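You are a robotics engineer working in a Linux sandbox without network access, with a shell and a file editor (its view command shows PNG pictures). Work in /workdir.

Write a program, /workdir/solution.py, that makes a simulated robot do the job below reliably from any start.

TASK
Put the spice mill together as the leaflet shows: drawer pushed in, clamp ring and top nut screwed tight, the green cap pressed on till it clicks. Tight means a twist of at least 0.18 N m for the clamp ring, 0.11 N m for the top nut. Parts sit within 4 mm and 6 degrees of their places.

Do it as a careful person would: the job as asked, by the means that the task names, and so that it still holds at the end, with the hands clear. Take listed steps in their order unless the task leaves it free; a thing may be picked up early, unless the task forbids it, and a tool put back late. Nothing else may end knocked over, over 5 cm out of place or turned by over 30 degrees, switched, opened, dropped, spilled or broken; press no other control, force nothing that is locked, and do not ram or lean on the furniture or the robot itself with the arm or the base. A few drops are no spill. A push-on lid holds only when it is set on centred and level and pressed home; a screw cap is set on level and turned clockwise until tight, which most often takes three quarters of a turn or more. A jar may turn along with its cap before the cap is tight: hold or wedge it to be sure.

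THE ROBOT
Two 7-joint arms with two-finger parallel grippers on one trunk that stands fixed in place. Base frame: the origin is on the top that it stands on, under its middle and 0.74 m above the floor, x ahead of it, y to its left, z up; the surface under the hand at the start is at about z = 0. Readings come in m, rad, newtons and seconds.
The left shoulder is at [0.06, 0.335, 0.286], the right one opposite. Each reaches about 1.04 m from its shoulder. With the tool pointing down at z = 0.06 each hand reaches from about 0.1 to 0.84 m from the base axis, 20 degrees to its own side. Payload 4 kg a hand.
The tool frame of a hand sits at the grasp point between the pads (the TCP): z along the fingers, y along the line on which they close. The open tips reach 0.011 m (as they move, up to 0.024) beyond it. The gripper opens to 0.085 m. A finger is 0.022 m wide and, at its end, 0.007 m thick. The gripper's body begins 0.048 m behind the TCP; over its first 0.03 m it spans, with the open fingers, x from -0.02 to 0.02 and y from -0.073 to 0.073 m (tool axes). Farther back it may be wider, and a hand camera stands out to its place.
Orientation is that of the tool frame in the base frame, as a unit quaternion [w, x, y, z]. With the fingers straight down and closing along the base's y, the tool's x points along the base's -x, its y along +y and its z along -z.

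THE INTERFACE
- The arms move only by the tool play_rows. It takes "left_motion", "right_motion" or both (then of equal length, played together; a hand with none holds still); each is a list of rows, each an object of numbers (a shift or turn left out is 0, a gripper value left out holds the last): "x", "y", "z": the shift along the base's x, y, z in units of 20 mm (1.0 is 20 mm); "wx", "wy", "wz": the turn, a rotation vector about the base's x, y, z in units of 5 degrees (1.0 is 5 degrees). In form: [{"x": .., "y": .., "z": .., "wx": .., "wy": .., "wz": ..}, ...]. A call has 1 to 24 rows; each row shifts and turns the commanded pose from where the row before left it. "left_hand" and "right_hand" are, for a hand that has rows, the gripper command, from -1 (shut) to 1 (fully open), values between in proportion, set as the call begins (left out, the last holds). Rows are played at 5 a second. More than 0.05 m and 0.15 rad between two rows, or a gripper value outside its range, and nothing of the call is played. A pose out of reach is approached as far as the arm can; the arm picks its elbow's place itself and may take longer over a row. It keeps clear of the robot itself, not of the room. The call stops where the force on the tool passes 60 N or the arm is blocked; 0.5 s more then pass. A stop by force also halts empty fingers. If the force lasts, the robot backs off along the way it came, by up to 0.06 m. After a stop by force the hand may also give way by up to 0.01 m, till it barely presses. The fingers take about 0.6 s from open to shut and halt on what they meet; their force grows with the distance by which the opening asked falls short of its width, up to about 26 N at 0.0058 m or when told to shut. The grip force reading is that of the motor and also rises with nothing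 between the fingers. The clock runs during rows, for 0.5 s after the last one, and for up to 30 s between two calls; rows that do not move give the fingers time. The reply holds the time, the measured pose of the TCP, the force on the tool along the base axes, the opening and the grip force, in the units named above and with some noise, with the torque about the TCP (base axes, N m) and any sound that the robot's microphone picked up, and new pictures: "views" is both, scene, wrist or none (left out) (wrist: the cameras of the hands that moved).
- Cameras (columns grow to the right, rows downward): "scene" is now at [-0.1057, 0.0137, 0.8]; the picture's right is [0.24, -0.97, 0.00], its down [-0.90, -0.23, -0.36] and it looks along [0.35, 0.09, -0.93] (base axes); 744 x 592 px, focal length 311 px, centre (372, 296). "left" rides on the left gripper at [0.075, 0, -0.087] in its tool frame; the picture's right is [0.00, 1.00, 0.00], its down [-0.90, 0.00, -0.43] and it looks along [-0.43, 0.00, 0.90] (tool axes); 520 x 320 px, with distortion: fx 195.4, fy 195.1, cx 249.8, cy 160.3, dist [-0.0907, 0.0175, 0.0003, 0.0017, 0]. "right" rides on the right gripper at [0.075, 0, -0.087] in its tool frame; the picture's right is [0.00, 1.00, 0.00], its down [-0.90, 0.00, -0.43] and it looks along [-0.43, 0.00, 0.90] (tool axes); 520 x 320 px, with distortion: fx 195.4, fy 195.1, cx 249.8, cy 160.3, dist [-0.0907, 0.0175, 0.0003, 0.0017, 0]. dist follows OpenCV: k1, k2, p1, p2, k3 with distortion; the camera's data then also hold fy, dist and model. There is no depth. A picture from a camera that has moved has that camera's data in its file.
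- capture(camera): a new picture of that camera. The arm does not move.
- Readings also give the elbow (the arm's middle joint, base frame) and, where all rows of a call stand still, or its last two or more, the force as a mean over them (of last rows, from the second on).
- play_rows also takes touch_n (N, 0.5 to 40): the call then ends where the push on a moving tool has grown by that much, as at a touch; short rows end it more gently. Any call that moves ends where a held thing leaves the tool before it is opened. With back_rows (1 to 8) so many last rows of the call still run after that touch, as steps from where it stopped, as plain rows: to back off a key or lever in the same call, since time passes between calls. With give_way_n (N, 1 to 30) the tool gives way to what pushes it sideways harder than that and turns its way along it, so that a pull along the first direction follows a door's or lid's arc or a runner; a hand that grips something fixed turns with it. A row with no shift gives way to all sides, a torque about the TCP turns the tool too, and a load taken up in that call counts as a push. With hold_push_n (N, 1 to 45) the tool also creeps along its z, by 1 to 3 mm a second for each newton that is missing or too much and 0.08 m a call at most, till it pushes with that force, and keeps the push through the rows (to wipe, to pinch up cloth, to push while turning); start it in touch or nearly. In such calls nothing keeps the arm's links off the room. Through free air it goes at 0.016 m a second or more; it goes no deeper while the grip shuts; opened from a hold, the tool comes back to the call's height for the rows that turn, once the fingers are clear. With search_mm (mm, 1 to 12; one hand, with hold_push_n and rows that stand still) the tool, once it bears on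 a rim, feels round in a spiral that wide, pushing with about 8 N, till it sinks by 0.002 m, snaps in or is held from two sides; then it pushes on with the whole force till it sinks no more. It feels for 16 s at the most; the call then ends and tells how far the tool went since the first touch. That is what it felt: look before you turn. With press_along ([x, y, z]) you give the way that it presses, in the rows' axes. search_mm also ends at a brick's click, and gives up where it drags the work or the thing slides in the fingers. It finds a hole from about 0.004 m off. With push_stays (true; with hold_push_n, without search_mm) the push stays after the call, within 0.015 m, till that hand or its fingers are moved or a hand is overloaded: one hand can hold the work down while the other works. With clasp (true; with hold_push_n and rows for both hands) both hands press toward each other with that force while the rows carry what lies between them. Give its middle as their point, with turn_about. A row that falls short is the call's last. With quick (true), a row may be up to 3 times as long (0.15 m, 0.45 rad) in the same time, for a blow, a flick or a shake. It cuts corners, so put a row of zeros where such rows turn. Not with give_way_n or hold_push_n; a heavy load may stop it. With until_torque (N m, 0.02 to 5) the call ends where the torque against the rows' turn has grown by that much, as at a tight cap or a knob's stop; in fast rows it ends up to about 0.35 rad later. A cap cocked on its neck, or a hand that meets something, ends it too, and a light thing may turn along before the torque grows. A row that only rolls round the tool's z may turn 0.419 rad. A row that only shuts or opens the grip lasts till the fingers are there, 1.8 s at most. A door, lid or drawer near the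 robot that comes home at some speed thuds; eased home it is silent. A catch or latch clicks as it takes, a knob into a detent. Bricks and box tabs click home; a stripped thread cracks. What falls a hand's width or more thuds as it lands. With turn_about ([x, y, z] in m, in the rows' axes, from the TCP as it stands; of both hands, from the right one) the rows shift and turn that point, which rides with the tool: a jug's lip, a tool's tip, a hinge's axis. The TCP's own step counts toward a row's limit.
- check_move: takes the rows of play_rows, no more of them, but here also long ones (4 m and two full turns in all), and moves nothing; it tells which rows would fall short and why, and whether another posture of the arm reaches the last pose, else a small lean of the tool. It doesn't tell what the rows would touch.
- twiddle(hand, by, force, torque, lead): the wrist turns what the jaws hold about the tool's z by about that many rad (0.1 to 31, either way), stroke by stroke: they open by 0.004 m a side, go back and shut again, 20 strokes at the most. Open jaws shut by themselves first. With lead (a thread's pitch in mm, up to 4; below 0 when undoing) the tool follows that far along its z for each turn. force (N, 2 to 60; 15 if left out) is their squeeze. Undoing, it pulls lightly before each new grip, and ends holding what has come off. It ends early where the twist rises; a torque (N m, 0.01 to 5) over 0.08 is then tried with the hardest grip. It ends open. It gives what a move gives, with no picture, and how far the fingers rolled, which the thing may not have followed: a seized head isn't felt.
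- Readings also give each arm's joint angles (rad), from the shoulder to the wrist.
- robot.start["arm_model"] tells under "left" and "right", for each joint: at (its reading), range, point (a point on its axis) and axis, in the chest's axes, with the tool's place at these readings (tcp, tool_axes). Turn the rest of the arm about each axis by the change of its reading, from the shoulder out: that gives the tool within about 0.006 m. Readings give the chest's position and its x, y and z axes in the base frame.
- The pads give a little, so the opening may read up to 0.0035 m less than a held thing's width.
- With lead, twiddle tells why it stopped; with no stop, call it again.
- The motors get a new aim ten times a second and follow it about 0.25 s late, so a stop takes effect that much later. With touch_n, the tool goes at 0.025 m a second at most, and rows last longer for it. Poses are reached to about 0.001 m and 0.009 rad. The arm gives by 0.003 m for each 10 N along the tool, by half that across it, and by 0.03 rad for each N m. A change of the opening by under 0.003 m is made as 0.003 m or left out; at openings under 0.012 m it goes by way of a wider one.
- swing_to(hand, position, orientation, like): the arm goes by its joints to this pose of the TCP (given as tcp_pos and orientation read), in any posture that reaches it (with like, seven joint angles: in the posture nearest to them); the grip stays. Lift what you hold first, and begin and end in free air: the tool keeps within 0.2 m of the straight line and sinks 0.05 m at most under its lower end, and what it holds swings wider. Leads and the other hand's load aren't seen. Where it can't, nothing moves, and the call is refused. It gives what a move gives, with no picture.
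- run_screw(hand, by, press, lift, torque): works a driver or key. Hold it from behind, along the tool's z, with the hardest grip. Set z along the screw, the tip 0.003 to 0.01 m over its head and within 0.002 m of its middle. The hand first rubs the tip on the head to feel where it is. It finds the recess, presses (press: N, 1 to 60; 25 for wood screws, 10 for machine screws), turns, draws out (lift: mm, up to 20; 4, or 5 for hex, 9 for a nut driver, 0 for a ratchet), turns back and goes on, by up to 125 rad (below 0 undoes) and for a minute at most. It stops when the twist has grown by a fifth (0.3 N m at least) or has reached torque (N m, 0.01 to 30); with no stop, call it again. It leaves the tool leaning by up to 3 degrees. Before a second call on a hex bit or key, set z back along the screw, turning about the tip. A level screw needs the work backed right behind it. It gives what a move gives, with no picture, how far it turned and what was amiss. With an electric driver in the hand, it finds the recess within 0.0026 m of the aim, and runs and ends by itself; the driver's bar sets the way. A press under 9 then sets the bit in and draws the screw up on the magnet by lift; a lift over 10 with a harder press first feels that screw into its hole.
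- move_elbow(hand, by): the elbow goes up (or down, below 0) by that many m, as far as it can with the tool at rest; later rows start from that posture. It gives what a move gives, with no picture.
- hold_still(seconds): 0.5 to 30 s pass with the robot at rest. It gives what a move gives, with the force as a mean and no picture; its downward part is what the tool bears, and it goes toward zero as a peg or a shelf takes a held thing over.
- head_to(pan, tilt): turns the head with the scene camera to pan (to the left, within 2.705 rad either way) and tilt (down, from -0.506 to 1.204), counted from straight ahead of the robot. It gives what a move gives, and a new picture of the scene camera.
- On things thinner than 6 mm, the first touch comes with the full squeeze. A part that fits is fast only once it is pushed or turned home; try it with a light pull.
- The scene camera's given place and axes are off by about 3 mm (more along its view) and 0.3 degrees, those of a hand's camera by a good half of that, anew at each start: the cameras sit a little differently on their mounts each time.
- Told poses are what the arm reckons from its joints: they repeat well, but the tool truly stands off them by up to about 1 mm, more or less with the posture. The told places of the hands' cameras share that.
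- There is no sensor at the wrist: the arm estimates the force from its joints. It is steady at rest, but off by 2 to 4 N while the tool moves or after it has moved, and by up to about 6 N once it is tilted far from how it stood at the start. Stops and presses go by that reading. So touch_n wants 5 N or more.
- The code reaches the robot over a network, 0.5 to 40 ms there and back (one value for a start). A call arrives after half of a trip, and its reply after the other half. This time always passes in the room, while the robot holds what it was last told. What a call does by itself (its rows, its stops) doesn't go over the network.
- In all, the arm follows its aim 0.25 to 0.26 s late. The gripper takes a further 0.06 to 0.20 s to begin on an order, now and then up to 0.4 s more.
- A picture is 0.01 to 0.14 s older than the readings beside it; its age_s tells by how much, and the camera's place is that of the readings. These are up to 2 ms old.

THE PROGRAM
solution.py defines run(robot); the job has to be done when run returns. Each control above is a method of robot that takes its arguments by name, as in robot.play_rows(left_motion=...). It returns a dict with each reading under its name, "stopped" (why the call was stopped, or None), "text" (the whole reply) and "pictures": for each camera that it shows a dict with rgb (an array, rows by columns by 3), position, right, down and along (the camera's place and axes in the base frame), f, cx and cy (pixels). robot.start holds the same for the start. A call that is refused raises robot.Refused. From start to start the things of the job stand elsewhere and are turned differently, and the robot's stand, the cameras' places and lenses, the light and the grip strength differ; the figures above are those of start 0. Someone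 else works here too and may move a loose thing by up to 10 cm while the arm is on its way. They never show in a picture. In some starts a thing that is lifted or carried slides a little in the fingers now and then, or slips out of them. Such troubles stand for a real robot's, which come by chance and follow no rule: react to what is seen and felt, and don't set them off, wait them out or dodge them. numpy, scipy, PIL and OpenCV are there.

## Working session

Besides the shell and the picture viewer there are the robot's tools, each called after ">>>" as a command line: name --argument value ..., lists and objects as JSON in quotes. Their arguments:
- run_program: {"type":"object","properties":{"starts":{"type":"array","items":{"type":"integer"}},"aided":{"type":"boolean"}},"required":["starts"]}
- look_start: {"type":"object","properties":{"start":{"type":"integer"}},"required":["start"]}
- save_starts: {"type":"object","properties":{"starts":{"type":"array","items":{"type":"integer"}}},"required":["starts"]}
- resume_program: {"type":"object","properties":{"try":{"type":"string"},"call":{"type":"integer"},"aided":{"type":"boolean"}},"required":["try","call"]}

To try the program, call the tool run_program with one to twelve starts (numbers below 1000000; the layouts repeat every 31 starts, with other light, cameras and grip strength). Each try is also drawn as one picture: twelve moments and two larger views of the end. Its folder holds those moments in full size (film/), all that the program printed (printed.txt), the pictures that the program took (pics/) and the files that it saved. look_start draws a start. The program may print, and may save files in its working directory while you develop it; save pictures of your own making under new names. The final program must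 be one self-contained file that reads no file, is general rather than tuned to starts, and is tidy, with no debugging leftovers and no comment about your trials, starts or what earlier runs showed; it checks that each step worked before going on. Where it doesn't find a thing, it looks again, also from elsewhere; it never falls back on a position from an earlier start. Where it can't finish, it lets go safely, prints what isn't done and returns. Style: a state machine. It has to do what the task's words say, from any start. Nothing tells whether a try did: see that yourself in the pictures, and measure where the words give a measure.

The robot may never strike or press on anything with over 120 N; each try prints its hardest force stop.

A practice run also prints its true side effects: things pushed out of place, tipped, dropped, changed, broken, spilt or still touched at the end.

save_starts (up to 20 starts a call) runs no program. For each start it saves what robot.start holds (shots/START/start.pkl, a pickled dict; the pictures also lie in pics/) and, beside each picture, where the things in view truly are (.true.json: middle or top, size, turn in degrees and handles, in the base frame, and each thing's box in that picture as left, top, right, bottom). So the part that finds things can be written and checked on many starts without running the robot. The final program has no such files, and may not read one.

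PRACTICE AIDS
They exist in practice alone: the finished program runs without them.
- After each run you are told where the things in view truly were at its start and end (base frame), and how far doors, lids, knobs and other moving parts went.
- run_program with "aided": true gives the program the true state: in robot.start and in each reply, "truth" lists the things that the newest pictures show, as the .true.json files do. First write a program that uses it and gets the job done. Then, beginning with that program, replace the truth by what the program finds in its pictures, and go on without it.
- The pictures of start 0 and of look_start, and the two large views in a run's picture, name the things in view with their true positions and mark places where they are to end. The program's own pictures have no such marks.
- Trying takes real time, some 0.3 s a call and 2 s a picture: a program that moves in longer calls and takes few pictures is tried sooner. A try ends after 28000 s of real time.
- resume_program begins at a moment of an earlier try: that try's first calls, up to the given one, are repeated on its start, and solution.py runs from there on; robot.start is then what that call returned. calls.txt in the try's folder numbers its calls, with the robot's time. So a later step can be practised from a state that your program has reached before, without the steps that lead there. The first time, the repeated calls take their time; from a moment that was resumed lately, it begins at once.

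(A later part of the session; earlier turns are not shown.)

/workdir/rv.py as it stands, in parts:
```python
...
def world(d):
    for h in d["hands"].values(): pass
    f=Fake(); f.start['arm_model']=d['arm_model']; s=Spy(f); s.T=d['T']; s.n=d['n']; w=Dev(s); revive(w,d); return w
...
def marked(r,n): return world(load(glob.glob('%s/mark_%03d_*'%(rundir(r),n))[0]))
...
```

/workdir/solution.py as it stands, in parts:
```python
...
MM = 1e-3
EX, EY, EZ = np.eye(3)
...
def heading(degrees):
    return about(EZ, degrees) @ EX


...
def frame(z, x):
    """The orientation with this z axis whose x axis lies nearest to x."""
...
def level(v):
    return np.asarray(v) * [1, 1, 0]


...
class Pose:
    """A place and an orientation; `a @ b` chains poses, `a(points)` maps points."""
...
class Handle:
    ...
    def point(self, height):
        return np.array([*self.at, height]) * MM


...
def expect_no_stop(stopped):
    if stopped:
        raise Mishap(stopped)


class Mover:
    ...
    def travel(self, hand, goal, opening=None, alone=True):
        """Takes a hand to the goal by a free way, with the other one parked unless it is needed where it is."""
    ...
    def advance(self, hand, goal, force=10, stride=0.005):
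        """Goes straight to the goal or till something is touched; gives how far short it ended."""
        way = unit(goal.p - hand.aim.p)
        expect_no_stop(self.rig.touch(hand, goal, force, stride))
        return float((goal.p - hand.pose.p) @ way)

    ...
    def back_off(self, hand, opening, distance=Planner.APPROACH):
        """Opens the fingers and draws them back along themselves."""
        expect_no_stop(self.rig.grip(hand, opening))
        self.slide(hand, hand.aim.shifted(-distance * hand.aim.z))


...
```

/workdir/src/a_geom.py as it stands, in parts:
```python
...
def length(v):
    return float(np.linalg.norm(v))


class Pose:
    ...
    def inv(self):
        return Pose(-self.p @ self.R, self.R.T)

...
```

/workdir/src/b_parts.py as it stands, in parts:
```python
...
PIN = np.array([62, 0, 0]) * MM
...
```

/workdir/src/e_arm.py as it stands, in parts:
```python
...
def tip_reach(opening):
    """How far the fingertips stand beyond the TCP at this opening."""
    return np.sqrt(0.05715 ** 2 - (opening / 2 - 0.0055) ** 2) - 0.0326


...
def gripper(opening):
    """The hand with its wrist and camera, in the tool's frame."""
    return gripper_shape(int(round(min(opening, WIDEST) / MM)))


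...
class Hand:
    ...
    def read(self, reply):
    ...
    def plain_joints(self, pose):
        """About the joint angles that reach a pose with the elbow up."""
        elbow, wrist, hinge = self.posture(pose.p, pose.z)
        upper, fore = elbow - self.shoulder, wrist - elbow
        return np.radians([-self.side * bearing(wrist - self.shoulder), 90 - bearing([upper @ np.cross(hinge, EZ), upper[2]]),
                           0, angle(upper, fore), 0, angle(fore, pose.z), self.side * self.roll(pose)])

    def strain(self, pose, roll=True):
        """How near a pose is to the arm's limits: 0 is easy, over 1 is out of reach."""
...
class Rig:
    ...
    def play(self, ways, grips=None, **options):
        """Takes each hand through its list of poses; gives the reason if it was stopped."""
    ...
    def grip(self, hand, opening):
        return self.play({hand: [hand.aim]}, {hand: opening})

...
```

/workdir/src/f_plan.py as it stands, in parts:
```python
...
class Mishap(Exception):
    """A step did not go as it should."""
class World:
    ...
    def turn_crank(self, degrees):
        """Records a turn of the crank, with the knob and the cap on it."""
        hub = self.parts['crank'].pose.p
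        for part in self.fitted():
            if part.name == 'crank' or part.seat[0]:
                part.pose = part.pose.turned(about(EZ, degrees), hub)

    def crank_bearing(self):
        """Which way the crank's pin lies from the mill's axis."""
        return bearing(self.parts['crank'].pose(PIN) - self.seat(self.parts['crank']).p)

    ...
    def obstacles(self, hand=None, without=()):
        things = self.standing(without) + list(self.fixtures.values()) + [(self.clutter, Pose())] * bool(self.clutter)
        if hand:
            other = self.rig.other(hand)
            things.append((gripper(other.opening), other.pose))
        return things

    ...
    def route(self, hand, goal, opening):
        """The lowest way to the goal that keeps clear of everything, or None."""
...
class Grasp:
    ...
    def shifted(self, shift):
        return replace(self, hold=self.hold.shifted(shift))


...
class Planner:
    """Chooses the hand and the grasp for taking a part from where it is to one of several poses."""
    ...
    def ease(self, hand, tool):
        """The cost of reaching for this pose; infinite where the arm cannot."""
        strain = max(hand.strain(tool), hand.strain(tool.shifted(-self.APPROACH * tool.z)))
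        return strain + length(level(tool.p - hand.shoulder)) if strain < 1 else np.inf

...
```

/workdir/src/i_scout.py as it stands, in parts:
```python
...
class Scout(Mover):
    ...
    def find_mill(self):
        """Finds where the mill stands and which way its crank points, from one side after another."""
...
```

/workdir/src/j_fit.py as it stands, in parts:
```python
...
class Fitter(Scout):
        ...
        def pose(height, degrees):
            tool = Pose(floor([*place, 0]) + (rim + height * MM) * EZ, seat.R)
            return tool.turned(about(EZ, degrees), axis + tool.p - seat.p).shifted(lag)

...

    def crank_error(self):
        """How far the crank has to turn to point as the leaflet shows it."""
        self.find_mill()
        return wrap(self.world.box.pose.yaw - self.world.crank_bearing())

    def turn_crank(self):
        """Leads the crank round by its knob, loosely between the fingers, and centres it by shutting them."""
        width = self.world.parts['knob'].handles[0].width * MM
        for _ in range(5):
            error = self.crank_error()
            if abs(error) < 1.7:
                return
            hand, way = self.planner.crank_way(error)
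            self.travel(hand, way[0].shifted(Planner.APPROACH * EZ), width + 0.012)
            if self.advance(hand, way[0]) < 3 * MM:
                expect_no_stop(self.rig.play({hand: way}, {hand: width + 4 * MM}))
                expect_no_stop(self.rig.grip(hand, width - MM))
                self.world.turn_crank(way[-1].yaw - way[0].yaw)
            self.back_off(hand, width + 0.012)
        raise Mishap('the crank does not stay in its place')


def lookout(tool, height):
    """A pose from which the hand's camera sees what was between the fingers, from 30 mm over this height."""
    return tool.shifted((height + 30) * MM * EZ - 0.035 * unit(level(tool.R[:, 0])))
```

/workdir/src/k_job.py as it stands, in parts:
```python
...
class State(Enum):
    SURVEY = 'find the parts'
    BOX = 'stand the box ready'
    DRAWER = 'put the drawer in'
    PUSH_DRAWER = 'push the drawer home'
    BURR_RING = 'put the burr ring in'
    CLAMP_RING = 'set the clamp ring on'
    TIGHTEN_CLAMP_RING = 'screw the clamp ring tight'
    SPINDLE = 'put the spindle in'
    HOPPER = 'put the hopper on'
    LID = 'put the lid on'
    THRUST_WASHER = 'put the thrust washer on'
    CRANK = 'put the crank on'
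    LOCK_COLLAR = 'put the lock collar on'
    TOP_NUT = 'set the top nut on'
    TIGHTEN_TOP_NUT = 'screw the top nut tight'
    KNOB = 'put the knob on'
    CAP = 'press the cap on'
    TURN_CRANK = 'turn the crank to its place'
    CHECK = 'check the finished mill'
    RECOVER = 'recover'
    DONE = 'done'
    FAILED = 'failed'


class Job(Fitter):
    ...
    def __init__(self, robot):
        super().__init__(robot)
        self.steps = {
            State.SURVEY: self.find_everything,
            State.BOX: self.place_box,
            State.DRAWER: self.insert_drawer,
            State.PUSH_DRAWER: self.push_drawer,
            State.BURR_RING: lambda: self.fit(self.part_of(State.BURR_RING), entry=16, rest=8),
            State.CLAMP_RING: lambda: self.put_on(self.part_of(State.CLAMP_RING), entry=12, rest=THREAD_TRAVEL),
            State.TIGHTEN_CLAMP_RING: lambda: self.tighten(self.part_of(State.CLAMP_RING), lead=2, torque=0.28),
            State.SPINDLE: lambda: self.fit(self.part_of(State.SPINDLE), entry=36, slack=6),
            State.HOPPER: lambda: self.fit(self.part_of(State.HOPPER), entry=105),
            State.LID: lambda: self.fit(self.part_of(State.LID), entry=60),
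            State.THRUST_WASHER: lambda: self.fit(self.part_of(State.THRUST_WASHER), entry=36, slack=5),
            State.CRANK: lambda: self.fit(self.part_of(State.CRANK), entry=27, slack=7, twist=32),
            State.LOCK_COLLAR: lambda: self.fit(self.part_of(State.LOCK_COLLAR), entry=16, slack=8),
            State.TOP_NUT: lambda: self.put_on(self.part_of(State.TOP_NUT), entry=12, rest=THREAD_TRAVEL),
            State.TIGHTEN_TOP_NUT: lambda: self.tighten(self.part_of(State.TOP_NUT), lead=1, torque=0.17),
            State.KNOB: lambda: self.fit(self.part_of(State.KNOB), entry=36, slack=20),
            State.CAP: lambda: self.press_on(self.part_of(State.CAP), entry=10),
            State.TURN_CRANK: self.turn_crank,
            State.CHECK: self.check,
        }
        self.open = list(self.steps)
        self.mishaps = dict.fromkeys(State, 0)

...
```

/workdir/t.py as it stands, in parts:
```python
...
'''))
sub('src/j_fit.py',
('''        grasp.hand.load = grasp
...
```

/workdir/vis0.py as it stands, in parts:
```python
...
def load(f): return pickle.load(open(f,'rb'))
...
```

```bash
cd /workdir && ls shots | head -30; f=$(ls shots/*/pics/*scene*.true.json | head -1); echo $f; python -c "
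import json,sys
d=json.load(open('$f'))
for t in (d if isinstance(d,list) else d.get('things',d)): print(t)
" | cut -c1-330; sed -n 50,200p NOTES*; sed -n '/def crank_way/,/^    def /p' src/f_plan.py; sed -n '/def over/,/^    def /p' src/f_plan.py
```

```text
0
1
10
11
12
13
14
15
2
3
4
5
6
7
8
9
shots/0/pics/000_scene.true.json
{'name': 'spice mill box', 'centre': [0.162, 0.051, 0.049], 'size': [0.128, 0.128, 0.082], 'yaw': -30.0, 'tilt': 6, 'foot_top_z': [0.0, 0.099], 'box': [347, 272, 414, 343]}
{'name': 'mill drawer', 'centre': [0.386, 0.408, 0.032], 'size': [0.098, 0.121, 0.04], 'yaw': 101.0, 'tilt': 0, 'foot_top_z': [0.012, 0.052], 'box': [262, 195, 301, 234]}
{'name': 'burr ring', 'centre': [0.27, 0.29, 0.023], 'size': [0.036, 0.036, 0.022], 'yaw': -90.0, 'tilt': 0, 'foot_top_z': [0.012, 0.034], 'box': [300, 249, 314, 263]}
{'name': 'mill spindle', 'centre': [0.39, 0.22, 0.078], 'size': [0.023, 0.023, 0.131], 'yaw': -90.0, 'tilt': 0, 'foot_top_z': [0.012, 0.143], 'box': [338, 199, 346, 229]}
{'name': 'mill hopper', 'centre': [0.495, -0.066, 0.031], 'size': [0.094, 0.093, 0.046], 'yaw': -64.0, 'tilt': 18, 'foot_top_z': [-0.01, 0.072], 'box': [429, 200, 462, 229]}
{'name': 'hopper lid', 'centre': [0.365, -0.298, 0.024], 'size': [0.096, 0.096, 0.024], 'yaw': -90.0, 'tilt': 0, 'foot_top_z': [0.012, 0.036], 'box': [500, 258, 535, 289]}
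{'name': 'thrust washer', 'centre': [0.373, 0.276, 0.016], 'size': [0.024, 0.024, 0.008], 'yaw': -100.0, 'tilt': 0, 'foot_top_z': [0.012, 0.02], 'box': [319, 225, 327, 233]}
{'name': 'mill crank', 'centre': [0.167, -0.216, 0.023], 'size': [0.083, 0.023, 0.046], 'yaw': -114.0, 'tilt': 0, 'foot_top_z': [0.0, 0.046], 'box': [463, 322, 495, 345]}
{'name': 'lock collar', 'centre': [0.322, 0.277, 0.016], 'size': [0.02, 0.02, 0.008], 'yaw': -84.0, 'tilt': 0, 'foot_top_z': [0.012, 0.02], 'box': [314, 239, 321, 246]}
{'name': 'crank knob', 'centre': [0.277, -0.343, 0.025], 'size': [0.026, 0.026, 0.026], 'yaw': 23.0, 'tilt': 0, 'foot_top_z': [0.012, 0.038], 'box': [526, 298, 540, 310]}
{'name': 'clamp ring', 'centre': [0.341, 0.036, 0.02], 'size': [0.054, 0.054, 0.016], 'yaw': -147.0, 'tilt': 0, 'foot_top_z': [0.012, 0.028], 'box': [390, 245, 409, 264]}
{'name': 'top nut', 'centre': [0.293, -0.131, 0.021], 'size': [0.028, 0.028, 0.017], 'yaw': -63.0, 'tilt': 0, 'foot_top_z': [0.012, 0.029], 'box': [449, 277, 460, 288]}
{'name': 'knob cap', 'centre': [0.167, -0.113, 0.007], 'size': [0.016, 0.016, 0.013], 'yaw': 119.0, 'tilt': 180, 'foot_top_z': [0.0, 0.013], 'box': [436, 321, 443, 328]}
{'name': 'spice mill leaflet', 'centre': [0.58, 0.26, 0.133], 'size': [0.42, 0.193, 0.265], 'yaw': -90.0, 'tilt': 0, 'foot_top_z': [0.0, 0.265], 'box': [268, 75, 427, 216]}
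{'name': 'white work board', 'centre': [0.34, 0.07, 0.012], 'size': [0.84, 0.28, 0.023], 'yaw': -90.0, 'tilt': 0, 'foot_top_z': [0.0, 0.023], 'box': [237, 189, 536, 332]}
    def crank_way(self, degrees):
        """The hand and the poses in which its fingers, either side of the knob, lead the crank round so far."""
        world, knob = self.world, self.world.parts['knob']
        crank, handle = world.parts['crank'], knob.handles[0]
        hub = world.seat(crank).p
        height = world.seat(knob).p[2] - hub[2] + handle.low * MM + tip_reach(handle.width * MM)
        yaws = world.crank_bearing() + np.linspace(0, degrees, int(abs(degrees) / 5) + 2)
        ways = [[Pose(hub, about(EZ, yaw)) @ Pose(PIN + height * EZ, frame(-EZ, side * EX)) for yaw in yaws]
                for side in (1, -1)]
        cost, hand, way = min(((max(self.ease(hand, tool) for tool in way), hand, way)
                               for hand in world.rig.hands for way in ways), key=by_cost)
        return (hand, way) if np.isfinite(cost) or abs(degrees) < 20 else self.crank_way(degrees / 2)

    def crank_stops(self):
    def over(self, hand, part):
        """The tool's pose with the fingers round a part on its seat."""
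        handle = part.handles[0]
        p = self.world.seat(part)(handle.point(handle.low)) + tip_reach(handle.width * MM) * EZ
        return Pose(p, hand.unrolled(p, -EZ))

    def stop(self, hand, part):
```

View /workdir/start0/pics/000_scene.png

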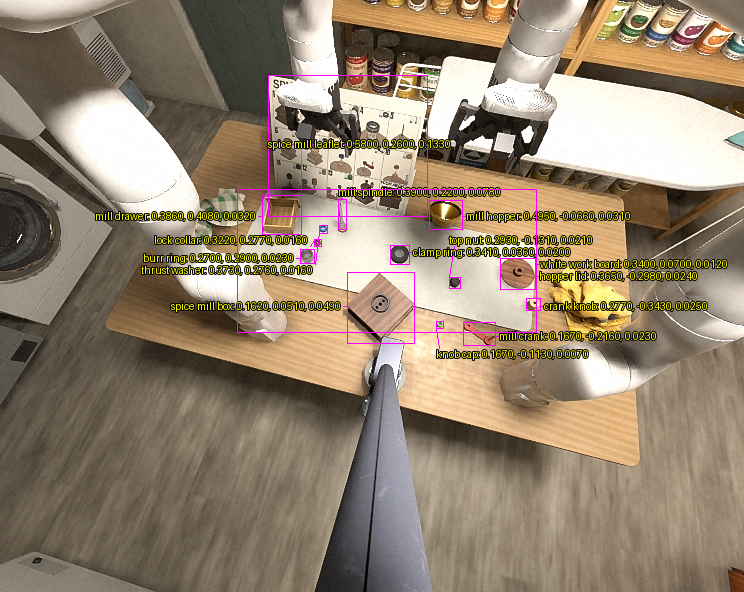

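```bash
cd /workdir && cat src/h_move.py; sed -n '/def ease/,/^    def /p' src/f_plan.py; sed -n '/def crank_stops/,/def over/p;/def stop/,/^    def /p' src/f_plan.py
```

```text
# ----------------------------------------------------------------------------
# Moving the hands
# ----------------------------------------------------------------------------


def expect_no_stop(stopped):
    if stopped:
        raise Mishap(stopped)


class Mover:
    """Takes the hands from place to place."""

    def __init__(self, robot):
        self.rig = Rig(robot)
        self.world = World(self.rig)
        self.planner = Planner(self.world)

    def park(self, hand):
        if not hand.resting:
            self.travel(hand, hand.rest, alone=False)

    def travel(self, hand, goal, opening=None, alone=True):
        """Takes a hand to the goal by a free way, with the other one parked unless it is needed where it is."""
        if alone:
            self.park(self.rig.other(hand))
        if opening is not None and opening < hand.opening - 0.01:
            expect_no_stop(self.rig.grip(hand, opening))
        way = self.world.route(hand, goal, max(hand.opening, opening or 0))
        if way is None:
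            raise Mishap('there is no free way for the %s hand' % hand.name)
        stopped = self.rig.play({hand: way}, {hand: opening})
        roomy = self.world.way_room(hand, [hand.pose, goal], hand.opening) >= 0.02
        if not (roomy and stopped == OUT_OF_REACH and length(goal.p - hand.pose.p) < 0.06):
            expect_no_stop(stopped)
        if roomy and ((abs(hand.joints[2]) > 0.5 and goal is not hand.rest) or not hand.sure):
            expect_no_stop(self.rig.swing(hand, goal))
        if length(hand.pose.p - goal.p) > 4 * MM:
            expect_no_stop(self.rig.grip(hand, opening))
        if length(hand.pose.p - goal.p) > 4 * MM or length(turn_between(hand.pose.R, goal.R)) > 0.04:
            hand.aim, hand.sure = hand.pose, False
            raise Mishap('the %s hand fell short of its goal' % hand.name)

    def slide(self, hand, goal, opening=None, stride=0.015):
        expect_no_stop(self.rig.move(hand, goal, opening, stride))

    def advance(self, hand, goal, force=10, stride=0.005):
        """Goes straight to the goal or till something is touched; gives how far short it ended."""
        way = unit(goal.p - hand.aim.p)
        expect_no_stop(self.rig.touch(hand, goal, force, stride))
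        return float((goal.p - hand.pose.p) @ way)

    def reach(self, hand, goal):
        """Advances to the goal and makes up for it where the arm sags short; False if something is in the way."""
        unloaded = hand.force
        short = self.advance(hand, goal)
        if 1.5 * MM < short < 5 * MM and length(hand.force - unloaded) < 4:
            short = self.advance(hand, goal.shifted(short * goal.z)) - short
        return short < 2.5 * MM

    def back_off(self, hand, opening, distance=Planner.APPROACH):
        """Opens the fingers and draws them back along themselves."""
        expect_no_stop(self.rig.grip(hand, opening))
        self.slide(hand, hand.aim.shifted(-distance * hand.aim.z))
    def ease(self, hand, tool):
        """The cost of reaching for this pose; infinite where the arm cannot."""
        strain = max(hand.strain(tool), hand.strain(tool.shifted(-self.APPROACH * tool.z)))
        return strain + length(level(tool.p - hand.shoulder)) if strain < 1 else np.inf

    def pads_clear(self, grasp, shifts, pose):
    def crank_stops(self):
        """Poses, with their costs, in which shut fingers stand in the crank's way."""
        crank = self.world.parts['crank']
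        axis = self.world.seat(crank).p + 7 * MM * EZ
        for ahead in range(35, 326, 15):
            side = crank.pose.yaw - ahead
            for cost, R in slanting(side + 180):
                yield cost + ahead / 1000, Pose(axis + PIN[0] * heading(side) - (tip_reach(0) - 10 * MM) * R[:, 2], R)

    def box_stops(self):
        """Poses, with their costs, in which shut fingers stand by a corner of the box, where it would swing out."""
        tips = np.array(list(itertools.product((-0.011, 0.011), (-0.007, 0.007), [tip_reach(0)])))
        for quarter in range(4):
            side = self.world.box.pose @ Pose(R=about(EZ, 90 * quarter))
            for cost, R in slanting(bearing(side.R[:, 1])):
                ahead = tips @ R.T @ side.R[:, 1]
                yield cost, Pose(side([0.044, -0.062, 0.058]) - R @ tips[ahead > ahead.max() - MM].mean(0), R)

    def over(self, hand, part):
    def stop(self, hand, part):
        """Where a hand can keep the mill from turning along while the other one screws this part down, or None."""
        world, shape = self.world, gripper(0)
        stops = self.crank_stops() if world.parts['crank'].fitted else self.box_stops()
        things = world.obstacles(without=[world.box, world.parts['drawer']])
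        mill = [(BOX, world.box.pose), (DRAWER, world.parts['drawer'].pose)]
        other = world.rig.other(hand)
        turning = self.over(other, part)
        things.append((rolling_gripper(part.handles[0].width * MM + SPARE), turning))
        best = (np.inf, None)
        for cost, tool in sorted(((cost + self.ease(hand, tool), tool) for cost, tool in stops), key=by_cost):
            if cost < best[0] and hand.side * (tool.p - WRIST_TO_TCP * tool.z - turning.p)[1] > 0.03 and (
                    np.linalg.norm(hand.links(tool)[:, None] - other.links(turning), axis=2).min() > 0.15):
                way = [tool, tool.shifted(-self.APPROACH * tool.z)]
                room = min(min(world.room(shape, pose, things, 0.012), world.headroom(shape, pose)) for pose in way)
                if room > 5 * MM and world.room(shape, tool, mill, MM) > 0:
                    best = min(best, (cost + self.tightness(room), tool), key=by_cost)
        return best[1]


def slanting(course):
    """Orientations of the tool, with their costs, that point about this way (degrees) and somewhat down."""
    for slope, skew, roll in itertools.product(range(10, 56, 9), (0, 25, -25, 50, -50), range(-135, 181, 45)):
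        z = heading(course + skew) * np.cos(np.radians(slope)) - EZ * np.sin(np.radians(slope))
        yield abs(skew) / 100 + abs(roll) / 300, frame(z, EZ) @ about(EZ, roll)
```

```bash
cd /workdir && sed -n 1,210p src/f_plan.py; sed -n '/def find_mill/,/^    def /p' src/i_scout.py; cat t3.py | head -40
```

```text
# ----------------------------------------------------------------------------
# What stands where, and planning grasps and ways between it
# ----------------------------------------------------------------------------

POST = Shape(Lathe([(0, 0), (62, 0), (62, 420), (0, 420)]))
POST_CORE = Shape(Lathe([(0, 0), (48, 0), (48, 300), (0, 300)]))
MILL_ROOM = Shape(Lathe([(0, -20), (105, -20), (105, 60), (0, 60)]))
DRAWER_ROOM = Shape(Block((-62, 62), (-205, -60), (-20, 60)))
CRUISE, SPARE = 0.075, 0.014
DRAWER_OUT, DRAWER_LEFT = 0.112, 0.03
PITCHES = range(-165, 181, 15)


class Mishap(Exception):
    """A step did not go as it should."""


class World:
    """The board, the leaflet and the parts, as last seen."""

    def __init__(self, rig):
        self.rig = rig
        self.parts = {part.name: part for part in mill_parts()}
        self.box = self.parts['box']
        self.in_holder = self.parts['spindle']
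        self.holder = None
        self.board = Pose()
        self.clutter = None
        self.reserved = []
        self.fixtures = {'post': (POST, Pose())}
        for hand in rig.hands:
            self.fixtures[hand.name + ' arm'] = (POST, Pose(level(hand.shoulder)))

    def fitted(self):
        return [part for part in self.parts.values() if part.fitted]

    def note(self, part, pose, before=None):
        """Records where a loose part lies; of poses that look alike, the upright one or that nearest to `before`."""
        if part is self.box and before:
            pose = pose @ Pose(R=about(EZ, 90 * round(wrap(before.yaw - pose.yaw) / 90)))
        if part.reversible and pose.tilt > 90:
            pose = pose.turned(about(pose.R[:, 0], 180), pose(part.shape.middle))
        part.pose = pose
        if part is self.in_holder:
            self.holder = Pose(pose.p)
            self.fixtures['holder'] = (HOLDER, self.holder)

    def move_mill(self, pose):
        """Records a new pose of the box, with all that is on it."""
        change = pose @ self.box.pose.inv
        for part in self.fitted():
            part.pose = change @ part.pose
        self.box.pose = pose

    def turn_crank(self, degrees):
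        """Records a turn of the crank, with the knob and the cap on it."""
        hub = self.parts['crank'].pose.p
        for part in self.fitted():
            if part.name == 'crank' or part.seat[0]:
                part.pose = part.pose.turned(about(EZ, degrees), hub)

    def crank_bearing(self):
        """Which way the crank's pin lies from the mill's axis."""
        return bearing(self.parts['crank'].pose(PIN) - self.seat(self.parts['crank']).p)

    def mill_top(self):
        return max([BOARD_TOP] + [part.pose(part.shape.points)[:, 2].max() for part in self.fitted()])

    def seat(self, part):
        """A part's place on the mill; over the lid it goes by the lid's bore or the crank's pin as they were seen."""
        seat = self.box.pose @ Pose(np.array(part.seat) * MM)
        lid, crank = self.parts['lid'], self.parts['crank']
        if part.seat[0] and crank.fitted:
            seat.p[:2] = crank.pose(PIN)[:2]
        elif part.seat[2] > lid.seat[2] and lid.fitted:
            seat.p[:2] = lid.pose.p[:2]
        return seat

    def inside_board(self, points):
        """How far these points lie inside the board's outline."""
        return (BOARD.high[:2] - np.abs(self.board.inv(points)[..., :2])).min(-1)

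    def outward(self, point):
        """The way out over the board's nearest edge."""
        local = self.board.inv(point)[:2]
        axis = np.argmin(BOARD.high[:2] - np.abs(local))
        return self.board.R[:, axis] * np.sign(local[axis])

    def ground(self, points, margin=0.0):
        return np.where(self.inside_board(points) > -margin, BOARD_TOP, 0.0)

    def standing(self, without=()):
        held = [hand.load.part for hand in self.rig.hands if hand.load]
        return [(part.shape, part.pose) for part in self.parts.values()
                if part.pose and part not in without and part not in held]

    def obstacles(self, hand=None, without=()):
        things = self.standing(without) + list(self.fixtures.values()) + [(self.clutter, Pose())] * bool(self.clutter)
        if hand:
            other = self.rig.other(hand)
            things.append((gripper(other.opening), other.pose))
        return things

    def silhouettes(self, without=None):
        """The points of each known thing that cannot be the one looked for."""
        fixtures = [thing for name, thing in self.fixtures.items() if name != 'holder' or without is not self.in_holder]
        return [pose((POST_CORE if shape is POST else shape).points) for shape, pose in self.standing([without]) + fixtures]

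    def room(self, shape, pose, things, most=0.02):
        """The gap between a shape and the nearest of these things, as far as it is under `most`."""
        return min([most] + [gap_between(shape, pose, *thing, most) for thing in things])

    def headroom(self, shape, pose):
        points = pose(shape.points)
        return float((points[:, 2] - self.ground(points, 2 * MM)).min())

    def way_room(self, hand, way, opening, alone=False):
        """The least gap round a hand and its load on a way; `alone` leaves the other hand out."""
        things = self.obstacles(None if alone else hand)
        bodies = [(gripper(opening), Pose())] + ([(hand.load.part.shape, hand.load.hold)] if hand.load else [])
        return min(min(self.room(shape, tool @ hold, things), self.headroom(shape, tool @ hold))
                   for tool in way for shape, hold in bodies)

    def route(self, hand, goal, opening):
        """The lowest way to the goal that keeps clear of everything, or None."""
        start = hand.aim
        bodies = [(gripper(opening), Pose())] + ([(hand.load.part.shape, hand.load.hold)] if hand.load else [])
        at_ends = self.way_room(hand, [start, goal], opening)
        wanted = min(0.015, 0.7 * at_ends, at_ends - MM)
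        floor = max(start.p[2], goal.p[2]) if length(goal.p - start.p) < 0.1 else max(
            tool.p[2] + CRUISE - (tool @ hold)(shape.points)[:, 2].min()
            for tool in (start, goal) for shape, hold in bodies)
        ways = []
        for height in [min(floor, start.p[2], goal.p[2])] * (length(goal.p - start.p) < 0.1) + [
                floor + 0.04 * k for k in range(10)]:
            up, over = (tool.shifted(EZ * max(0.0, height - tool.p[2])) for tool in (start, goal))
            way = hand.across(up, over)
            if up.p[2] > start.p[2] + MM:
                way = hand.straight(start, up) + [up] + way
            if over.p[2] > goal.p[2] + MM:
                way = way + [over] + hand.straight(over, goal)
            halves = [Pose((a.p + b.p) / 2, b.R) for a, b in zip([start] + way, way)]
            if self.way_room(hand, way + halves, opening) >= wanted:
                ways.append((max(hand.strain(tool, roll=False) for tool in way), len(ways), way))
                if ways[-1][0] < 1:
                    break
        return min(ways)[2] if ways else None

    def free_spots(self, part, count):
        """Flat places within easy reach of both hands where there is most room around a part."""
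        spots = np.array([self.board([x, y, 0]) for x in np.arange(-0.26, 0.13, 0.02)
                          for y in np.arange(-0.4, 0.41, 0.02)])
        spots[:, 2] = self.ground(spots)
        spread = np.linalg.norm(level(part.shape.points - part.shape.middle), axis=1).max()
        spots = spots[np.abs(self.inside_board(spots)) > spread + 0.01]
        room = np.full(len(spots), 0.07 + spread)
        for shape, pose in self.obstacles(without=[part]) + self.reserved:
            outline = pose(shape.points[::3])[:, :2]
            room = np.minimum(room, np.linalg.norm(spots[:, None, :2] - outline, axis=2).min(1))
            room[shape.distance(pose.inv(spots + 5 * MM * EZ)) < 0] = 0
        awkward = np.array([sum(max(0, hand.strain(Pose(spot + 0.02 * EZ, frame(-EZ, EX)), roll=False) - 0.5)
                                for hand in self.rig.hands) for spot in spots])
        spots, room, awkward = (values[room > spread + 6 * MM] for values in (spots, room, awkward))
        merit = room - 0.02 * np.minimum(awkward, 3) + 2 * spots[:, 2] - 0.03 * np.linalg.norm(spots - part.middle, axis=1)
        chosen = []
        for spot in spots[np.argsort(-merit)]:
            if len(chosen) < count and all(length(spot - other) > 0.05 for other in chosen):
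                chosen.append(spot)
        return chosen


@dataclass(eq=False)
class Grasp:
    """A way to hold a part: `hold` is the part's pose in the tool's frame."""
    part: Part
    handle: Handle
    hand: Hand
    hold: Pose
    pitch: float
    opening: float = WIDEST

    @property
    def width(self):
        return self.handle.width * MM

    @property
    def held(self):
        """Whether the fingers stand as far apart as the handle is wide."""
        return max(1.5 * MM, self.width - self.handle.give * MM) < self.hand.opening < self.width + 2.5 * MM

    def tool(self, pose):
        """The tool's pose when the part has this one."""
        return pose @ self.hold.inv

    def shifted(self, shift):
        return replace(self, hold=self.hold.shifted(shift))


def tool_axes(part, handle, pitches):
    """Orientations of the tool, in the part's frame, that close across a handle."""
    first = bearing(part.pose.R.T @ np.cross(EZ, part.pose.z)) if part.pose.tilt > 3 else 0
    for side in first + np.arange(0, 360, 15) if handle.wall is None else (handle.wall, handle.wall + 180):
        closing = heading(side)
        for pitch in pitches:
            z = about(closing, pitch) @ -EZ
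            R = np.column_stack([np.cross(closing, z), closing, z])
            if abs((part.pose.R @ closing)[2]) < 0.45 and angle(part.pose.R @ z, -EZ) < 68:
                yield R, pitch
    def find_mill(self):
        """Finds where the mill stands and which way its crank points, from one side after another."""
        box, crank, views = self.world.box, self.world.parts['crank'], []
        radius = 0.07 if crank.fitted else 0.1
        for _ in range(4):
            point = self.world.seat(crank).p if crank.fitted else box.pose(0.1 * EZ)
            views.append(self.look_at(box, point, radius, unlike=views))
            if not self.see_mill(views[-1]):
                radius = 0.16
            elif not crank.fitted or self.see_crank(views[-1]):
                return
        raise Mishap('the mill is not to be seen')

    def see_fitted(self, view, part, poses, shifts, prior, shape=None):
from rv import *
def plan(w,p,tag):
    W=w.world; P=w.planner; t=time.time()
    for h in w.rig.hands: h.pose=h.aim=h.rest; h.load=None; h.joints=h.plain_joints(h.rest)
    g=P.choose(p,p.fitting_handles,[0],None)[0] if p.pose.tilt<2 else None
    if g: print(tag,'direct',g.hand.name,flush=True); return
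    g,goal=P.choose(p,p.handles,PITCHES,P.stagings(p))
    if not g: print(tag,'NO GRASP %.0fs'%(time.time()-t),flush=True); return
    h=g.hand; tool=g.tool(p.pose); pre=tool.shifted(-.045*tool.z); r1=W.route(h,pre,g.opening)
    h.aim=h.pose=tool.shifted(LIFT*EZ); h.load=g; h.joints=h.plain_joints(h.aim); r2=W.route(h,g.tool(goal).shifted(.025*EZ),g.width); h.load=None
    print(tag,h.name,'handle',g.handle.low,'pitch',g.pitch,'lean %.0f>%.0f'%(angle(tool.z,-EZ),angle(g.tool(goal).z,-EZ)),'routes',r1 and len(r1),r2 and (len(r2),round(max(h.strain(x) for x in r2),2)),'%.0fs'%(time.time()-t),flush=True)
if sys.argv[1]=='a':
    w=marked('038_start19',200); p=w.world.parts['spindle']; p.pose=up(load('/tmp/pose.pkl')); plan(w,p,'leaning')
    rng=np.random.default_rng(0)
    for k in range(10):
        while True:
            R=about(EZ,rng.uniform(0,360))@about(EX,94); spot=np.array([rng.uniform(.24,.44),rng.uniform(.1,.35),0]); pose=Pose(spot-R@SPINDLE.middle,R); pose=pose.shifted(-w.world.headroom(SPINDLE,pose)*EZ)
            if w.world.room(SPINDLE,pose,w.world.obstacles(without=[p]))>.002: break
        p.pose=pose; plan(w,p,'lying %s b%.0f'%(spot*1e3,bearing(pose.z)))
    w=marked('038_start18',301)
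    for name,xy,z,tilt in (('top nut',(.033,0),136,0),('top nut',(-.03,.01),136,90),('cap',(0,.03),136,90),('cap',(.05,.05),66,0),('knob',(-.047,.047),66,90)):
        p=w.world.parts[name]; old=p.pose; R=about(EZ,30)@about(EX,tilt); spot=w.world.box.pose([*xy,0])
        p.pose=Pose(level(spot-R@p.shape.middle)+EZ*(BOARD_TOP+z*MM-(p.shape.points@R[2]).min()),R); plan(w,p,'%s %s %d t%d'%(name,xy,z,tilt)); p.pose=old
else:
    for r,ns in (('037_start16',(169,171)),('037_start17',(191,195)),('038_start18',(176,178)),('038_start19',(165,167))):
        ns=[n for n in views(r) if n<=ns[1]][-2:]
        R=[replay(r,n) for n in ns]; w=R[0][0]; p=w.world.parts['spindle']; vs=[w.screened(x[1],p) for x in R]
        for k in (1,2):
            f,l=Search(w.world,p,vs[:k]).closely(p.middle); print(r,k,'q%.2f L%d'%(f.support,l),f.pose(p.shape.middle)*1e3,'tilt %.1f'%f.pose.tilt,flush=True)
    for r,ns,names in (('038_start18',(299,301,340),('cap','knob')),('038_start18',(299,301,291),('top nut',))):
        R=[replay(r,n) for n in ns]; w=R[1][0]
        for name in names:
            p=w.world.parts[name]; p.pose=None; t=time.time(); S=Perch(w.world,p,[x[1] for x in R]); f=S.around(level(w.world.box.pose.p)+.11*EZ,.085+p.shape.radius)
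            print('absent',name,'q%.2f'%f.support,f.pose and ('ex%.0f'%S.exact(f.pose).support,w.world.box.pose.inv(f.pose.p)*1e3),'%.0fs'%(time.time()-t),flush=True)
    R=[replay('038_start18',n) for n in (366,368,376)]; R=[replay('038_start18',n) for n in (432,434,422)][:2]; w=R[1][0]; p=w.world.parts['cap']; true=p.pose; p.pose=None; p.fitted=False
    S=Perch(w.world,p,[x[1] for x in R]); f=S.around(level(w.world.box.pose.p)+.11*EZ,.085+p.shape.radius); print('present cap q%.2f'%f.support,'ex%.0f'%S.exact(f.pose).support,(f.pose(p.shape.middle)-true(p.shape.middle))*1e3,f.pose.tilt)
```

```bash
cd /workdir && mkdir -p bak/12 && cp src/*.py bak/12/ && cp solution.py bak/12/solution_039.txt && cat sub.py && python - <<'EOF'
import re
def sub(f,a,b):
    s=open(f).read(); assert s.count(a)==1,(f,a,s.count(a)); open(f,'w').write(s.replace(a,b))
sub('src/f_plan.py','''    def crank_stops(self):
''','''    def centring(self, part):
        """The hand and the pose in which its fingers, shutting along the crank, draw a part onto the mill's axis.

        The pose lies a little beyond the axis, since the crank's weight takes up the spindle's play again.
        """
        handle, along = part.handles[0], heading(self.world.crank_bearing())
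        p = self.world.box.pose(np.array(part.seat) * MM + handle.point(handle.low + 4)) - 1.2 * MM * along
        tools = [Pose(p + tip_reach(handle.width * MM) * EZ, frame(-EZ, side * np.cross(EZ, along))) for side in (1, -1)]
        return min(((self.ease(hand, tool), hand, tool) for hand in self.world.rig.hands for tool in tools),
                   key=by_cost)[1:]

    def crank_stops(self):
''')
sub('src/j_fit.py','''    def crank_error(self):
''','''    def right_spindle(self):
        """Stands the spindle upright by its nut: pressing the cap pushes it and the lid to one side of their play."""
        nut, lid = self.world.parts['top nut'], self.world.parts['lid']
        width = nut.handles[0].width * MM
        self.find_mill()
        hand, tool = self.planner.centring(nut)
        self.travel(hand, tool.shifted(Planner.APPROACH * EZ), width + 0.018)
        if self.advance(hand, tool) > 4 * MM:
            raise Mishap('the fingers do not get round the top nut')
        expect_no_stop(self.rig.grip(hand, width - MM))
        lid.pose = lid.pose.shifted(level(self.world.box.pose.p - lid.pose.p))
        self.back_off(hand, width + 0.018)

    def crank_error(self):
''')
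sub('src/k_job.py','''    TURN_CRANK = 'turn''','''    RIGHT_SPINDLE = 'stand the spindle upright'
    TURN_CRANK = 'turn''')
sub('src/k_job.py','''            State.TURN_CRANK: self''','''            State.RIGHT_SPINDLE: self.right_spindle,
            State.TURN_CRANK: self''')
EOF
sed -n '/def grip/,/^    def /p;/def touch/,/^    def /p;/def play/,/^    def /p' src/e_arm.py; sed -n '/def withdraw/,/^    def /p' src/j_fit.py src/i_scout.py; cat rv.py; ls runs/038_start18 | grep mark; ls runs/037_start16 | grep mark | tail -3
```

```text
def sub(path, *pairs):
    s=open(path).read()
    for a,b in pairs:
        assert s.count(a)==1,(path,a,s.count(a))
        s=s.replace(a,b)
    open(path,'w').write(s)
def gripper_shape(millimetres):
    half, tip = millimetres / 2, tip_reach(millimetres * MM) / MM
    blocks = [Block((-22, 22), (-38, 38), (-90, -56)), Block((-42, 42), (-42, 42), (-265, -92)),
              Block((42, 92), (-16, 16), (-120, -73)), Block((42, 77), (-49, 49), (-174, -126)),
              Block((-55, -22), (-20, 20), (-126, -82)), Block((-52, 52), (-52, 52), (-350, -265))]
    for side in (1, -1):
        blocks += [Block((-11, 11), (side * half, side * (half + 7)), (tip - 37.5, tip)),
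                   Block((-9, 9), (side * (half + 7), side * (half + 14)), (tip - 38, tip - 5)),
                   Block((-20, 20), (side * (half / 2 + 5), side * (half + 31)), (-50, tip - 38)),
                   Block((-20, 20), (side * 8, side * max(half + 31, 62)), (-92, -50))]
    return Shape(*blocks)


def gripper(opening):
    """The hand with its wrist and camera, in the tool's frame."""
    return gripper_shape(int(round(min(opening, WIDEST) / MM)))


def rolling_gripper(opening):
    """The room that the hand takes as it rolls about its fingers' axis."""
    drums = {(np.hypot(*np.abs(block.span[:2]).max(1)) / MM, *block.span[2] / MM) for block in gripper(opening).solids}
    return Shape(*[Lathe([(0, low), (radius, low), (radius, high), (0, high)]) for radius, low, high in drums])


class Hand:
    """One arm: its latest readings, the pose that it was told, and what it can reach."""

    def __init__(self, name, start):
    def play(self, ways, grips=None, **options):
        """Takes each hand through its list of poses; gives the reason if it was stopped."""
        count = max(len(way) for way in ways.values())
        for first in range(0, count, 24):
            call = dict(options)
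            for hand, way in ways.items():
                rows = []
                for k in range(first, min(first + 24, count)):
                    pose = way[min(k, len(way) - 1)]
                    step = np.concatenate([(pose.p - hand.aim.p) / 0.02,
                                           turn_between(hand.aim.R, pose.R) / np.radians(5)])
                    rows.append(dict(zip(('x', 'y', 'z', 'wx', 'wy', 'wz'), np.round(step, 6).tolist())))
                    hand.aim = pose
                call[hand.name + '_motion'] = rows
                if grips and grips.get(hand) is not None and first == 0:
                    call[hand.name + '_hand'] = float(np.clip(2 * grips[hand] / WIDEST - 1, -1, 1))
            reply = self.take(self.robot.play_rows(**call))
            stopped = reply['stopped'] or (OUT_OF_REACH if 'out of reach' in reply['text'] else None)
            yielding = 'hold_push_n' in options or 'give_way_n' in options
            for hand in ways:
                if stopped or yielding:
                    hand.aim, hand.sure = hand.pose, False
            if stopped:
                return stopped
        return None

    def move(self, hand, pose, grip=None, stride=0.045, sweep=0.14, **options):
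    def touch(self, hand, goal, force, stride=0.005):
        """Goes straight toward the goal till the push grows by this force; gives the reason of any other stop."""
        start, way = hand.aim, unit(goal.p - hand.aim.p)
        stopped = self.move(hand, goal, stride=stride, touch_n=force)
        if stopped and 'as much as was asked' in stopped:
            hand.aim = Pose(start.p + way * (way @ (hand.pose.p - start.p)), goal.R)
            return None
        return stopped

    def swing(self, hand, pose):
    def grip(self, hand, opening):
        return self.play({hand: [hand.aim]}, {hand: opening})

    def look(self, hand):
    def withdraw(self):
        """Empties both hands safely and parks them."""
        for hand in sorted(self.rig.hands, key=lambda hand: hand.load is not None):
            if hand.load and not hand.load.held:
                hand.load.part.pose, hand.load.part.fell, hand.load = None, True, None
            if hand.load:
                self.put_back(hand)
            elif self.world.way_room(hand, [hand.pose], hand.opening) < 0.02:
                self.back_off(hand, hand.opening + 8 * MM)
            self.park(hand)

    # ---- the box and its drawer ----

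    def place_box(self):
"""offline replay of a kept view: w,v,hand = replay(run, n)"""
import glob,pickle,json,sys,time,os
from PIL import Image
_d=open('/workdir/dbg.py').read().replace("open('log.txt', 'a')","open('/dev/stdout', 'a')")
exec(compile(''.join(open(f).read() for f in sorted(glob.glob('/workdir/src/[a-y]_*.py')))+_d,'all.py','exec'))
from vis0 import tile,load
_s=open('/workdir/dev.py').read(); exec(_s[_s.index('def overlay'):])
class Fake:
    Refused=KeyError
    def __init__(s): s.start=load('/workdir/shots/0/start.pkl')
def rundir(r): return glob.glob('/workdir/runs/%s*'%r)[0]
def world(d):
    for h in d["hands"].values(): pass
    f=Fake(); f.start['arm_model']=d['arm_model']; s=Spy(f); s.T=d['T']; s.n=d['n']; w=Dev(s); revive(w,d); return w
def replay(r,n):
    v=kept('%s/v%03d'%(rundir(r),n)); w=world(v.d['world']); return w,v,getattr(w.rig,v.d['hand'])
def marked(r,n): return world(load(glob.glob('%s/mark_%03d_*'%(rundir(r),n))[0]))
def views(r): return sorted(int(f[-7:-4]) for f in glob.glob(rundir(r)+'/v*.pkl'))
mark_000_SURVEY.pkl
mark_025_BOX.pkl
mark_072_DRAWER.pkl
mark_095_PUSH_DRAWER.pkl
mark_107_BURR_RING.pkl
mark_141_CLAMP_RING.pkl
mark_155_TIGHTEN_CLAMP_RING.pkl
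mark_174_SPINDLE.pkl
mark_196_HOPPER.pkl
mark_219_LID.pkl
mark_240_THRUST_WASHER.pkl
mark_260_CRANK.pkl
mark_279_LOCK_COLLAR.pkl
mark_301_TOP_NUT.pkl
mark_343_TIGHTEN_TOP_NUT.pkl
mark_368_KNOB.pkl
mark_410_CAP.pkl
mark_432_TURN_CRANK.pkl
mark_444_CHECK.pkl
mark_418_CAP.pkl
mark_461_TURN_CRANK.pkl
mark_473_CHECK.pkl
```

```bash
cd /workdir && cat > t5.py <<'EOF'
from rv import *
for r,n in (('038_start18',432),('037_start16',461)):
    w=marked(r,n); W=w.world; P=w.planner; nut=W.parts['top nut']
    print(r,'box',W.box.pose.p*1e3,W.box.pose.yaw,'lid',W.box.pose.inv(W.parts['lid'].pose.p)*1e3,'crank hub',W.box.pose.inv(W.parts['crank'].pose.p)*1e3,'pin',W.box.pose.inv(W.parts['crank'].pose(PIN))*1e3)
    for h in w.rig.hands: h.pose=h.aim=h.rest; h.load=None; h.joints=h.plain_joints(h.rest)
    for k in range(12):
        W.turn_crank(30)
        h,tool=P.centring(nut); op=.028+.018
        pre=tool.shifted(Planner.APPROACH*EZ); way=W.route(h,pre,op)
        room=W.room(gripper(op),tool,W.obstacles(without=[nut]))
        print(' %4.0f'%W.crank_bearing(),h.name,'ease %.2f'%P.ease(h,tool),'room %.1f'%(room*1e3),'route',way and len(way),way and round(max(h.strain(x) for x in way),2),W.box.pose.inv(tool.p)*1e3, 'y.along %.2f'%(tool.R[:,1]@heading(W.crank_bearing())))
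EOF
python t5.py
```

```text
038_start18 box [267.8 152.6  12.1] -65.36517218788099 lid [ -1.    0.4 126. ] crank hub [ -4.4   0.2 158. ] pin [-61.5  24.4 158. ]
  121 left ease 0.28 room 12.2 route 15 0.0 [  1.2   0.1 208.4] y.along -1.00
  150 left ease 0.28 room 11.6 route 19 0.0 [  1.    0.7 208.4] y.along 1.00
  179 left ease 0.28 room 11.6 route 16 0.0 [  0.5   1.1 208.4] y.along 1.00
 -151 left ease 0.28 room 12.2 route 15 0.0 [ -0.1   1.2 208.4] y.along 1.00
 -121 left ease 0.28 room 10.3 route 15 0.0 [ -0.7   1.  208.4] y.along 1.00
  -90 left ease 0.28 room 9.0 route 15 0.0 [ -1.1   0.5 208.4] y.along 1.00
  -58 left ease 0.28 room 8.7 route 15 0.0 [ -1.2  -0.2 208.4] y.along 1.00
  -26 left ease 0.28 room 9.2 route 19 0.0 [ -0.9  -0.8 208.4] y.along -1.00
    5 left ease 0.28 room 9.2 route 15 0.0 [ -0.4  -1.1 208.4] y.along -1.00
   35 left ease 0.28 room 10.1 route 15 0.0 [  0.2  -1.2 208.4] y.along -1.00
   64 left ease 0.28 room 11.5 route 15 0.0 [  0.8  -0.9 208.4] y.along -1.00
   93 left ease 0.28 room 13.1 route 15 0.0 [  1.1  -0.5 208.4] y.along -1.00
037_start16 box [328.9  41.5  12.1] -2.374328610834793 lid [ -0.7   0.6 125.8] crank hub [ -2.8   2.  158. ] pin [-23.7  60.4 158. ]
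  137 left ease 0.39 room 11.3 route 21 0.0 [  0.9  -0.8 208.4] y.along 1.00
  166 left ease 0.39 room 11.7 route 18 0.0 [  1.2  -0.2 208.4] y.along 1.00
 -165 left ease 0.39 room 12.0 route 18 0.0 [  1.2   0.4 208.4] y.along 1.00
 -135 left ease 0.39 room 12.4 route 18 0.0 [  0.8   0.9 208.4] y.along 1.00
 -105 left ease 0.39 room 11.6 route 18 0.0 [  0.3   1.2 208.4] y.along 1.00
  -74 left ease 0.39 room 10.2 route 18 0.0 [ -0.4   1.1 208.4] y.along 1.00
  -43 left ease 0.39 room 9.6 route 18 0.0 [ -0.9   0.8 208.4] y.along 1.00
  -12 left ease 0.39 room 9.9 route 18 0.0 [ -1.2   0.2 208.4] y.along -1.00
   19 left ease 0.39 room 11.1 route 18 0.0 [ -1.1  -0.4 208.4] y.along -1.00
   50 left ease 0.39 room 11.5 route 18 0.0 [ -0.7  -1.  208.4] y.along -1.00
   79 left ease 0.39 room 11.1 route 18 0.0 [ -0.2  -1.2 208.4] y.along -1.00
  109 left ease 0.39 room 11.0 route 18 0.0 [  0.4  -1.1 208.4] y.along -1.00
```

```bash
cd /workdir && python - <<'EOF'
from sub import sub
s=open('src/j_fit.py').read()
a=s.index('    def right_spindle(self):'); b=s.index('    def crank_error(self):')
s=s[:a]+s[b:]
open('src/j_fit.py','w').write(s)
sub('src/j_fit.py',('''        raise Mishap('the crank does not stay in its place')
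''','''        raise Mishap('the crank does not stay in its place')

    def overhang(self):
        """How much farther from the mill's axis the crank's pin was last seen than the crank is long."""
        return length(level(self.world.parts['crank'].pose(PIN) - self.world.box.pose.p)) - PIN[0]

    def right_spindle(self):
        """Stands the spindle upright by its nut where it leans, with the lid, to the crank's side of its play."""
        nut, lid = self.world.parts['top nut'], self.world.parts['lid']
        width = nut.handles[0].width * MM
        for _ in range(2):
            if self.overhang() < 2 * MM:
                return
            hand, tool = self.planner.centring(nut)
            self.travel(hand, tool.shifted(Planner.APPROACH * EZ), width + 0.018)
            if self.advance(hand, tool) > 4 * MM:
                raise Mishap('the fingers do not get round the top nut')
            expect_no_stop(self.rig.grip(hand, width - MM))
            lid.pose = lid.pose.shifted(level(self.world.box.pose.p - lid.pose.p))
            self.back_off(hand, width + 0.018)
            self.turn_crank()
        if self.overhang() > 3 * MM:
            self.doubts.append('the spindle leans by %.1f mm' % (self.overhang() / MM))
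'''))
sub('src/k_job.py',('''    RIGHT_SPINDLE = 'stand the spindle upright'
    TURN_CRANK = 'turn the crank to its place'
''','''    TURN_CRANK = 'turn the crank to its place'
    RIGHT_SPINDLE = 'stand the spindle upright'
'''),('''            State.RIGHT_SPINDLE: self.right_spindle,
            State.TURN_CRANK: self.turn_crank,
''','''            State.TURN_CRANK: self.turn_crank,
            State.RIGHT_SPINDLE: self.right_spindle,
'''))
EOF
sed -n '/def survey/,/^    def /p;/def see_crank/,/^    def /p;/def see_mill/,/^    def /p' src/i_scout.py; cat > t6.py <<'EOF'
from rv import *
for r,n in (('038_start18',432),('038_start18',444),('037_start16',461),('037_start16',473)):
    w=marked(r,n); W=w.world
    print(r,n,'overhang %.1f'%(w.overhang()*1e3),'hub',W.box.pose.inv(W.parts['crank'].pose.p)*1e3,'pin',W.box.pose.inv(W.parts['crank'].pose(PIN))*1e3)
EOF
python t6.py; grep -n -E "thud|snap|left the tool" runs/039_start20/calls.txt | head -20; head -3 runs/039_start20/calls.txt | cut -c1-300
```

```text
    def survey(self, least=FAINT):
        """Finds all loose parts anew; scans a second time if one is missing."""
        world, views = self.world, []
        if world.box.fitted:
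            self.find_mill()
        for _ in range(2):
            views += self.scan()
            if not world.box.fitted:
                prior = freedom((10, 10, 0.1), (0.01, 0.01, 1))
                world.board = fit_shape(BOARD, world.board, views, prior, (8, 5, 3, 2, 1.2)).pose
            loose = {world.parts[name]: world.parts[name].pose for name in SEARCH_ORDER if not world.parts[name].fitted}
            for part in loose:
                part.pose = None
            for part, before in loose.items():
                fit = Search(world, part, views).anywhere(world.board.p, (0.27, 0.53))
                if fit.support >= (FAINT if before else least):
                    world.note(part, fit.pose, before)
                if part is world.box and world.clutter is None:
                    world.clutter = find_clutter(world, views)
            if all(part.pose for part in loose):
                return

    # ---- single things ----

    def fit_closely(self, part):
    def see_mill(self, view):
        """Finds the box with all that is on it in a picture, near its last place or else farther off."""
        world, box = self.world, self.world.box
        before = box.pose

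        def near(step, reach, degrees):
            poses = [box.pose @ Pose(R=about(EZ, a)) for a in np.arange(-degrees, degrees + 1, step)]
            fit = find_shape(BOX, self.screened(view, box), poses, grid(step, reach, reach, 0),
                             freedom((5, 5, 0.3), (0.1, 0.1, 3)))
            world.move_mill(fit.pose)
            return fit.support >= MILL_SEEN and fit.samples >= 40

        if near(2, 16, 6):
            return True
        world.move_mill(before)
        near(4, 112, 44)
        if near(2, 8, 4):
            return True
        world.move_mill(before)
        return False

    def find_mill(self):
    def see_crank(self, view):
        """Finds which way the crank points, if its arm is in sight; the knob and the cap go along with it."""
        world, crank = self.world, self.world.parts['crank']
        before = crank.pose
        riders = [part for part in world.fitted() if part.seat[0]]
        for part in riders:
            part.pose = None
        shape = CRANK_WITH_KNOB if riders else CRANK
        poses = [Pose(world.seat(crank).p, about(EZ, a)) for a in range(0, 360, 2)]
        seen = self.see_fitted(view, crank, poses, grid(1.5, 3, 3, 0), freedom((2, 2, 0.3), (0.7, 0.7, 3)), shape)
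        arm = crank.pose(np.linspace(0.4 * PIN, PIN, 7) + 5 * MM * EZ)
        if np.mean(view.shows(view.pixels(arm)) & view.unscreened(arm)) < 0.5:
            crank.pose, seen = before, False
        for part in riders:
            part.pose = world.seat(part)
        return seen

    def see_seated(self, view, part):
038_start18 432 overhang 4.2 hub [ -4.4   0.2 158. ] pin [-61.5  24.4 158. ]
038_start18 444 overhang 0.7 hub [  0.7  -1.8 158. ] pin [ 62.7  -0.4 158. ]
037_start16 461 overhang 3.0 hub [ -2.8   2.  158. ] pin [-23.7  60.4 158. ]
037_start16 473 overhang 0.9 hub [  0.9  -1.8 158. ] pin [ 62.9  -0.4 158. ]
1 5.4 s play_rows
2 6.5 s play_rows
3 11.8 s play_rows
```

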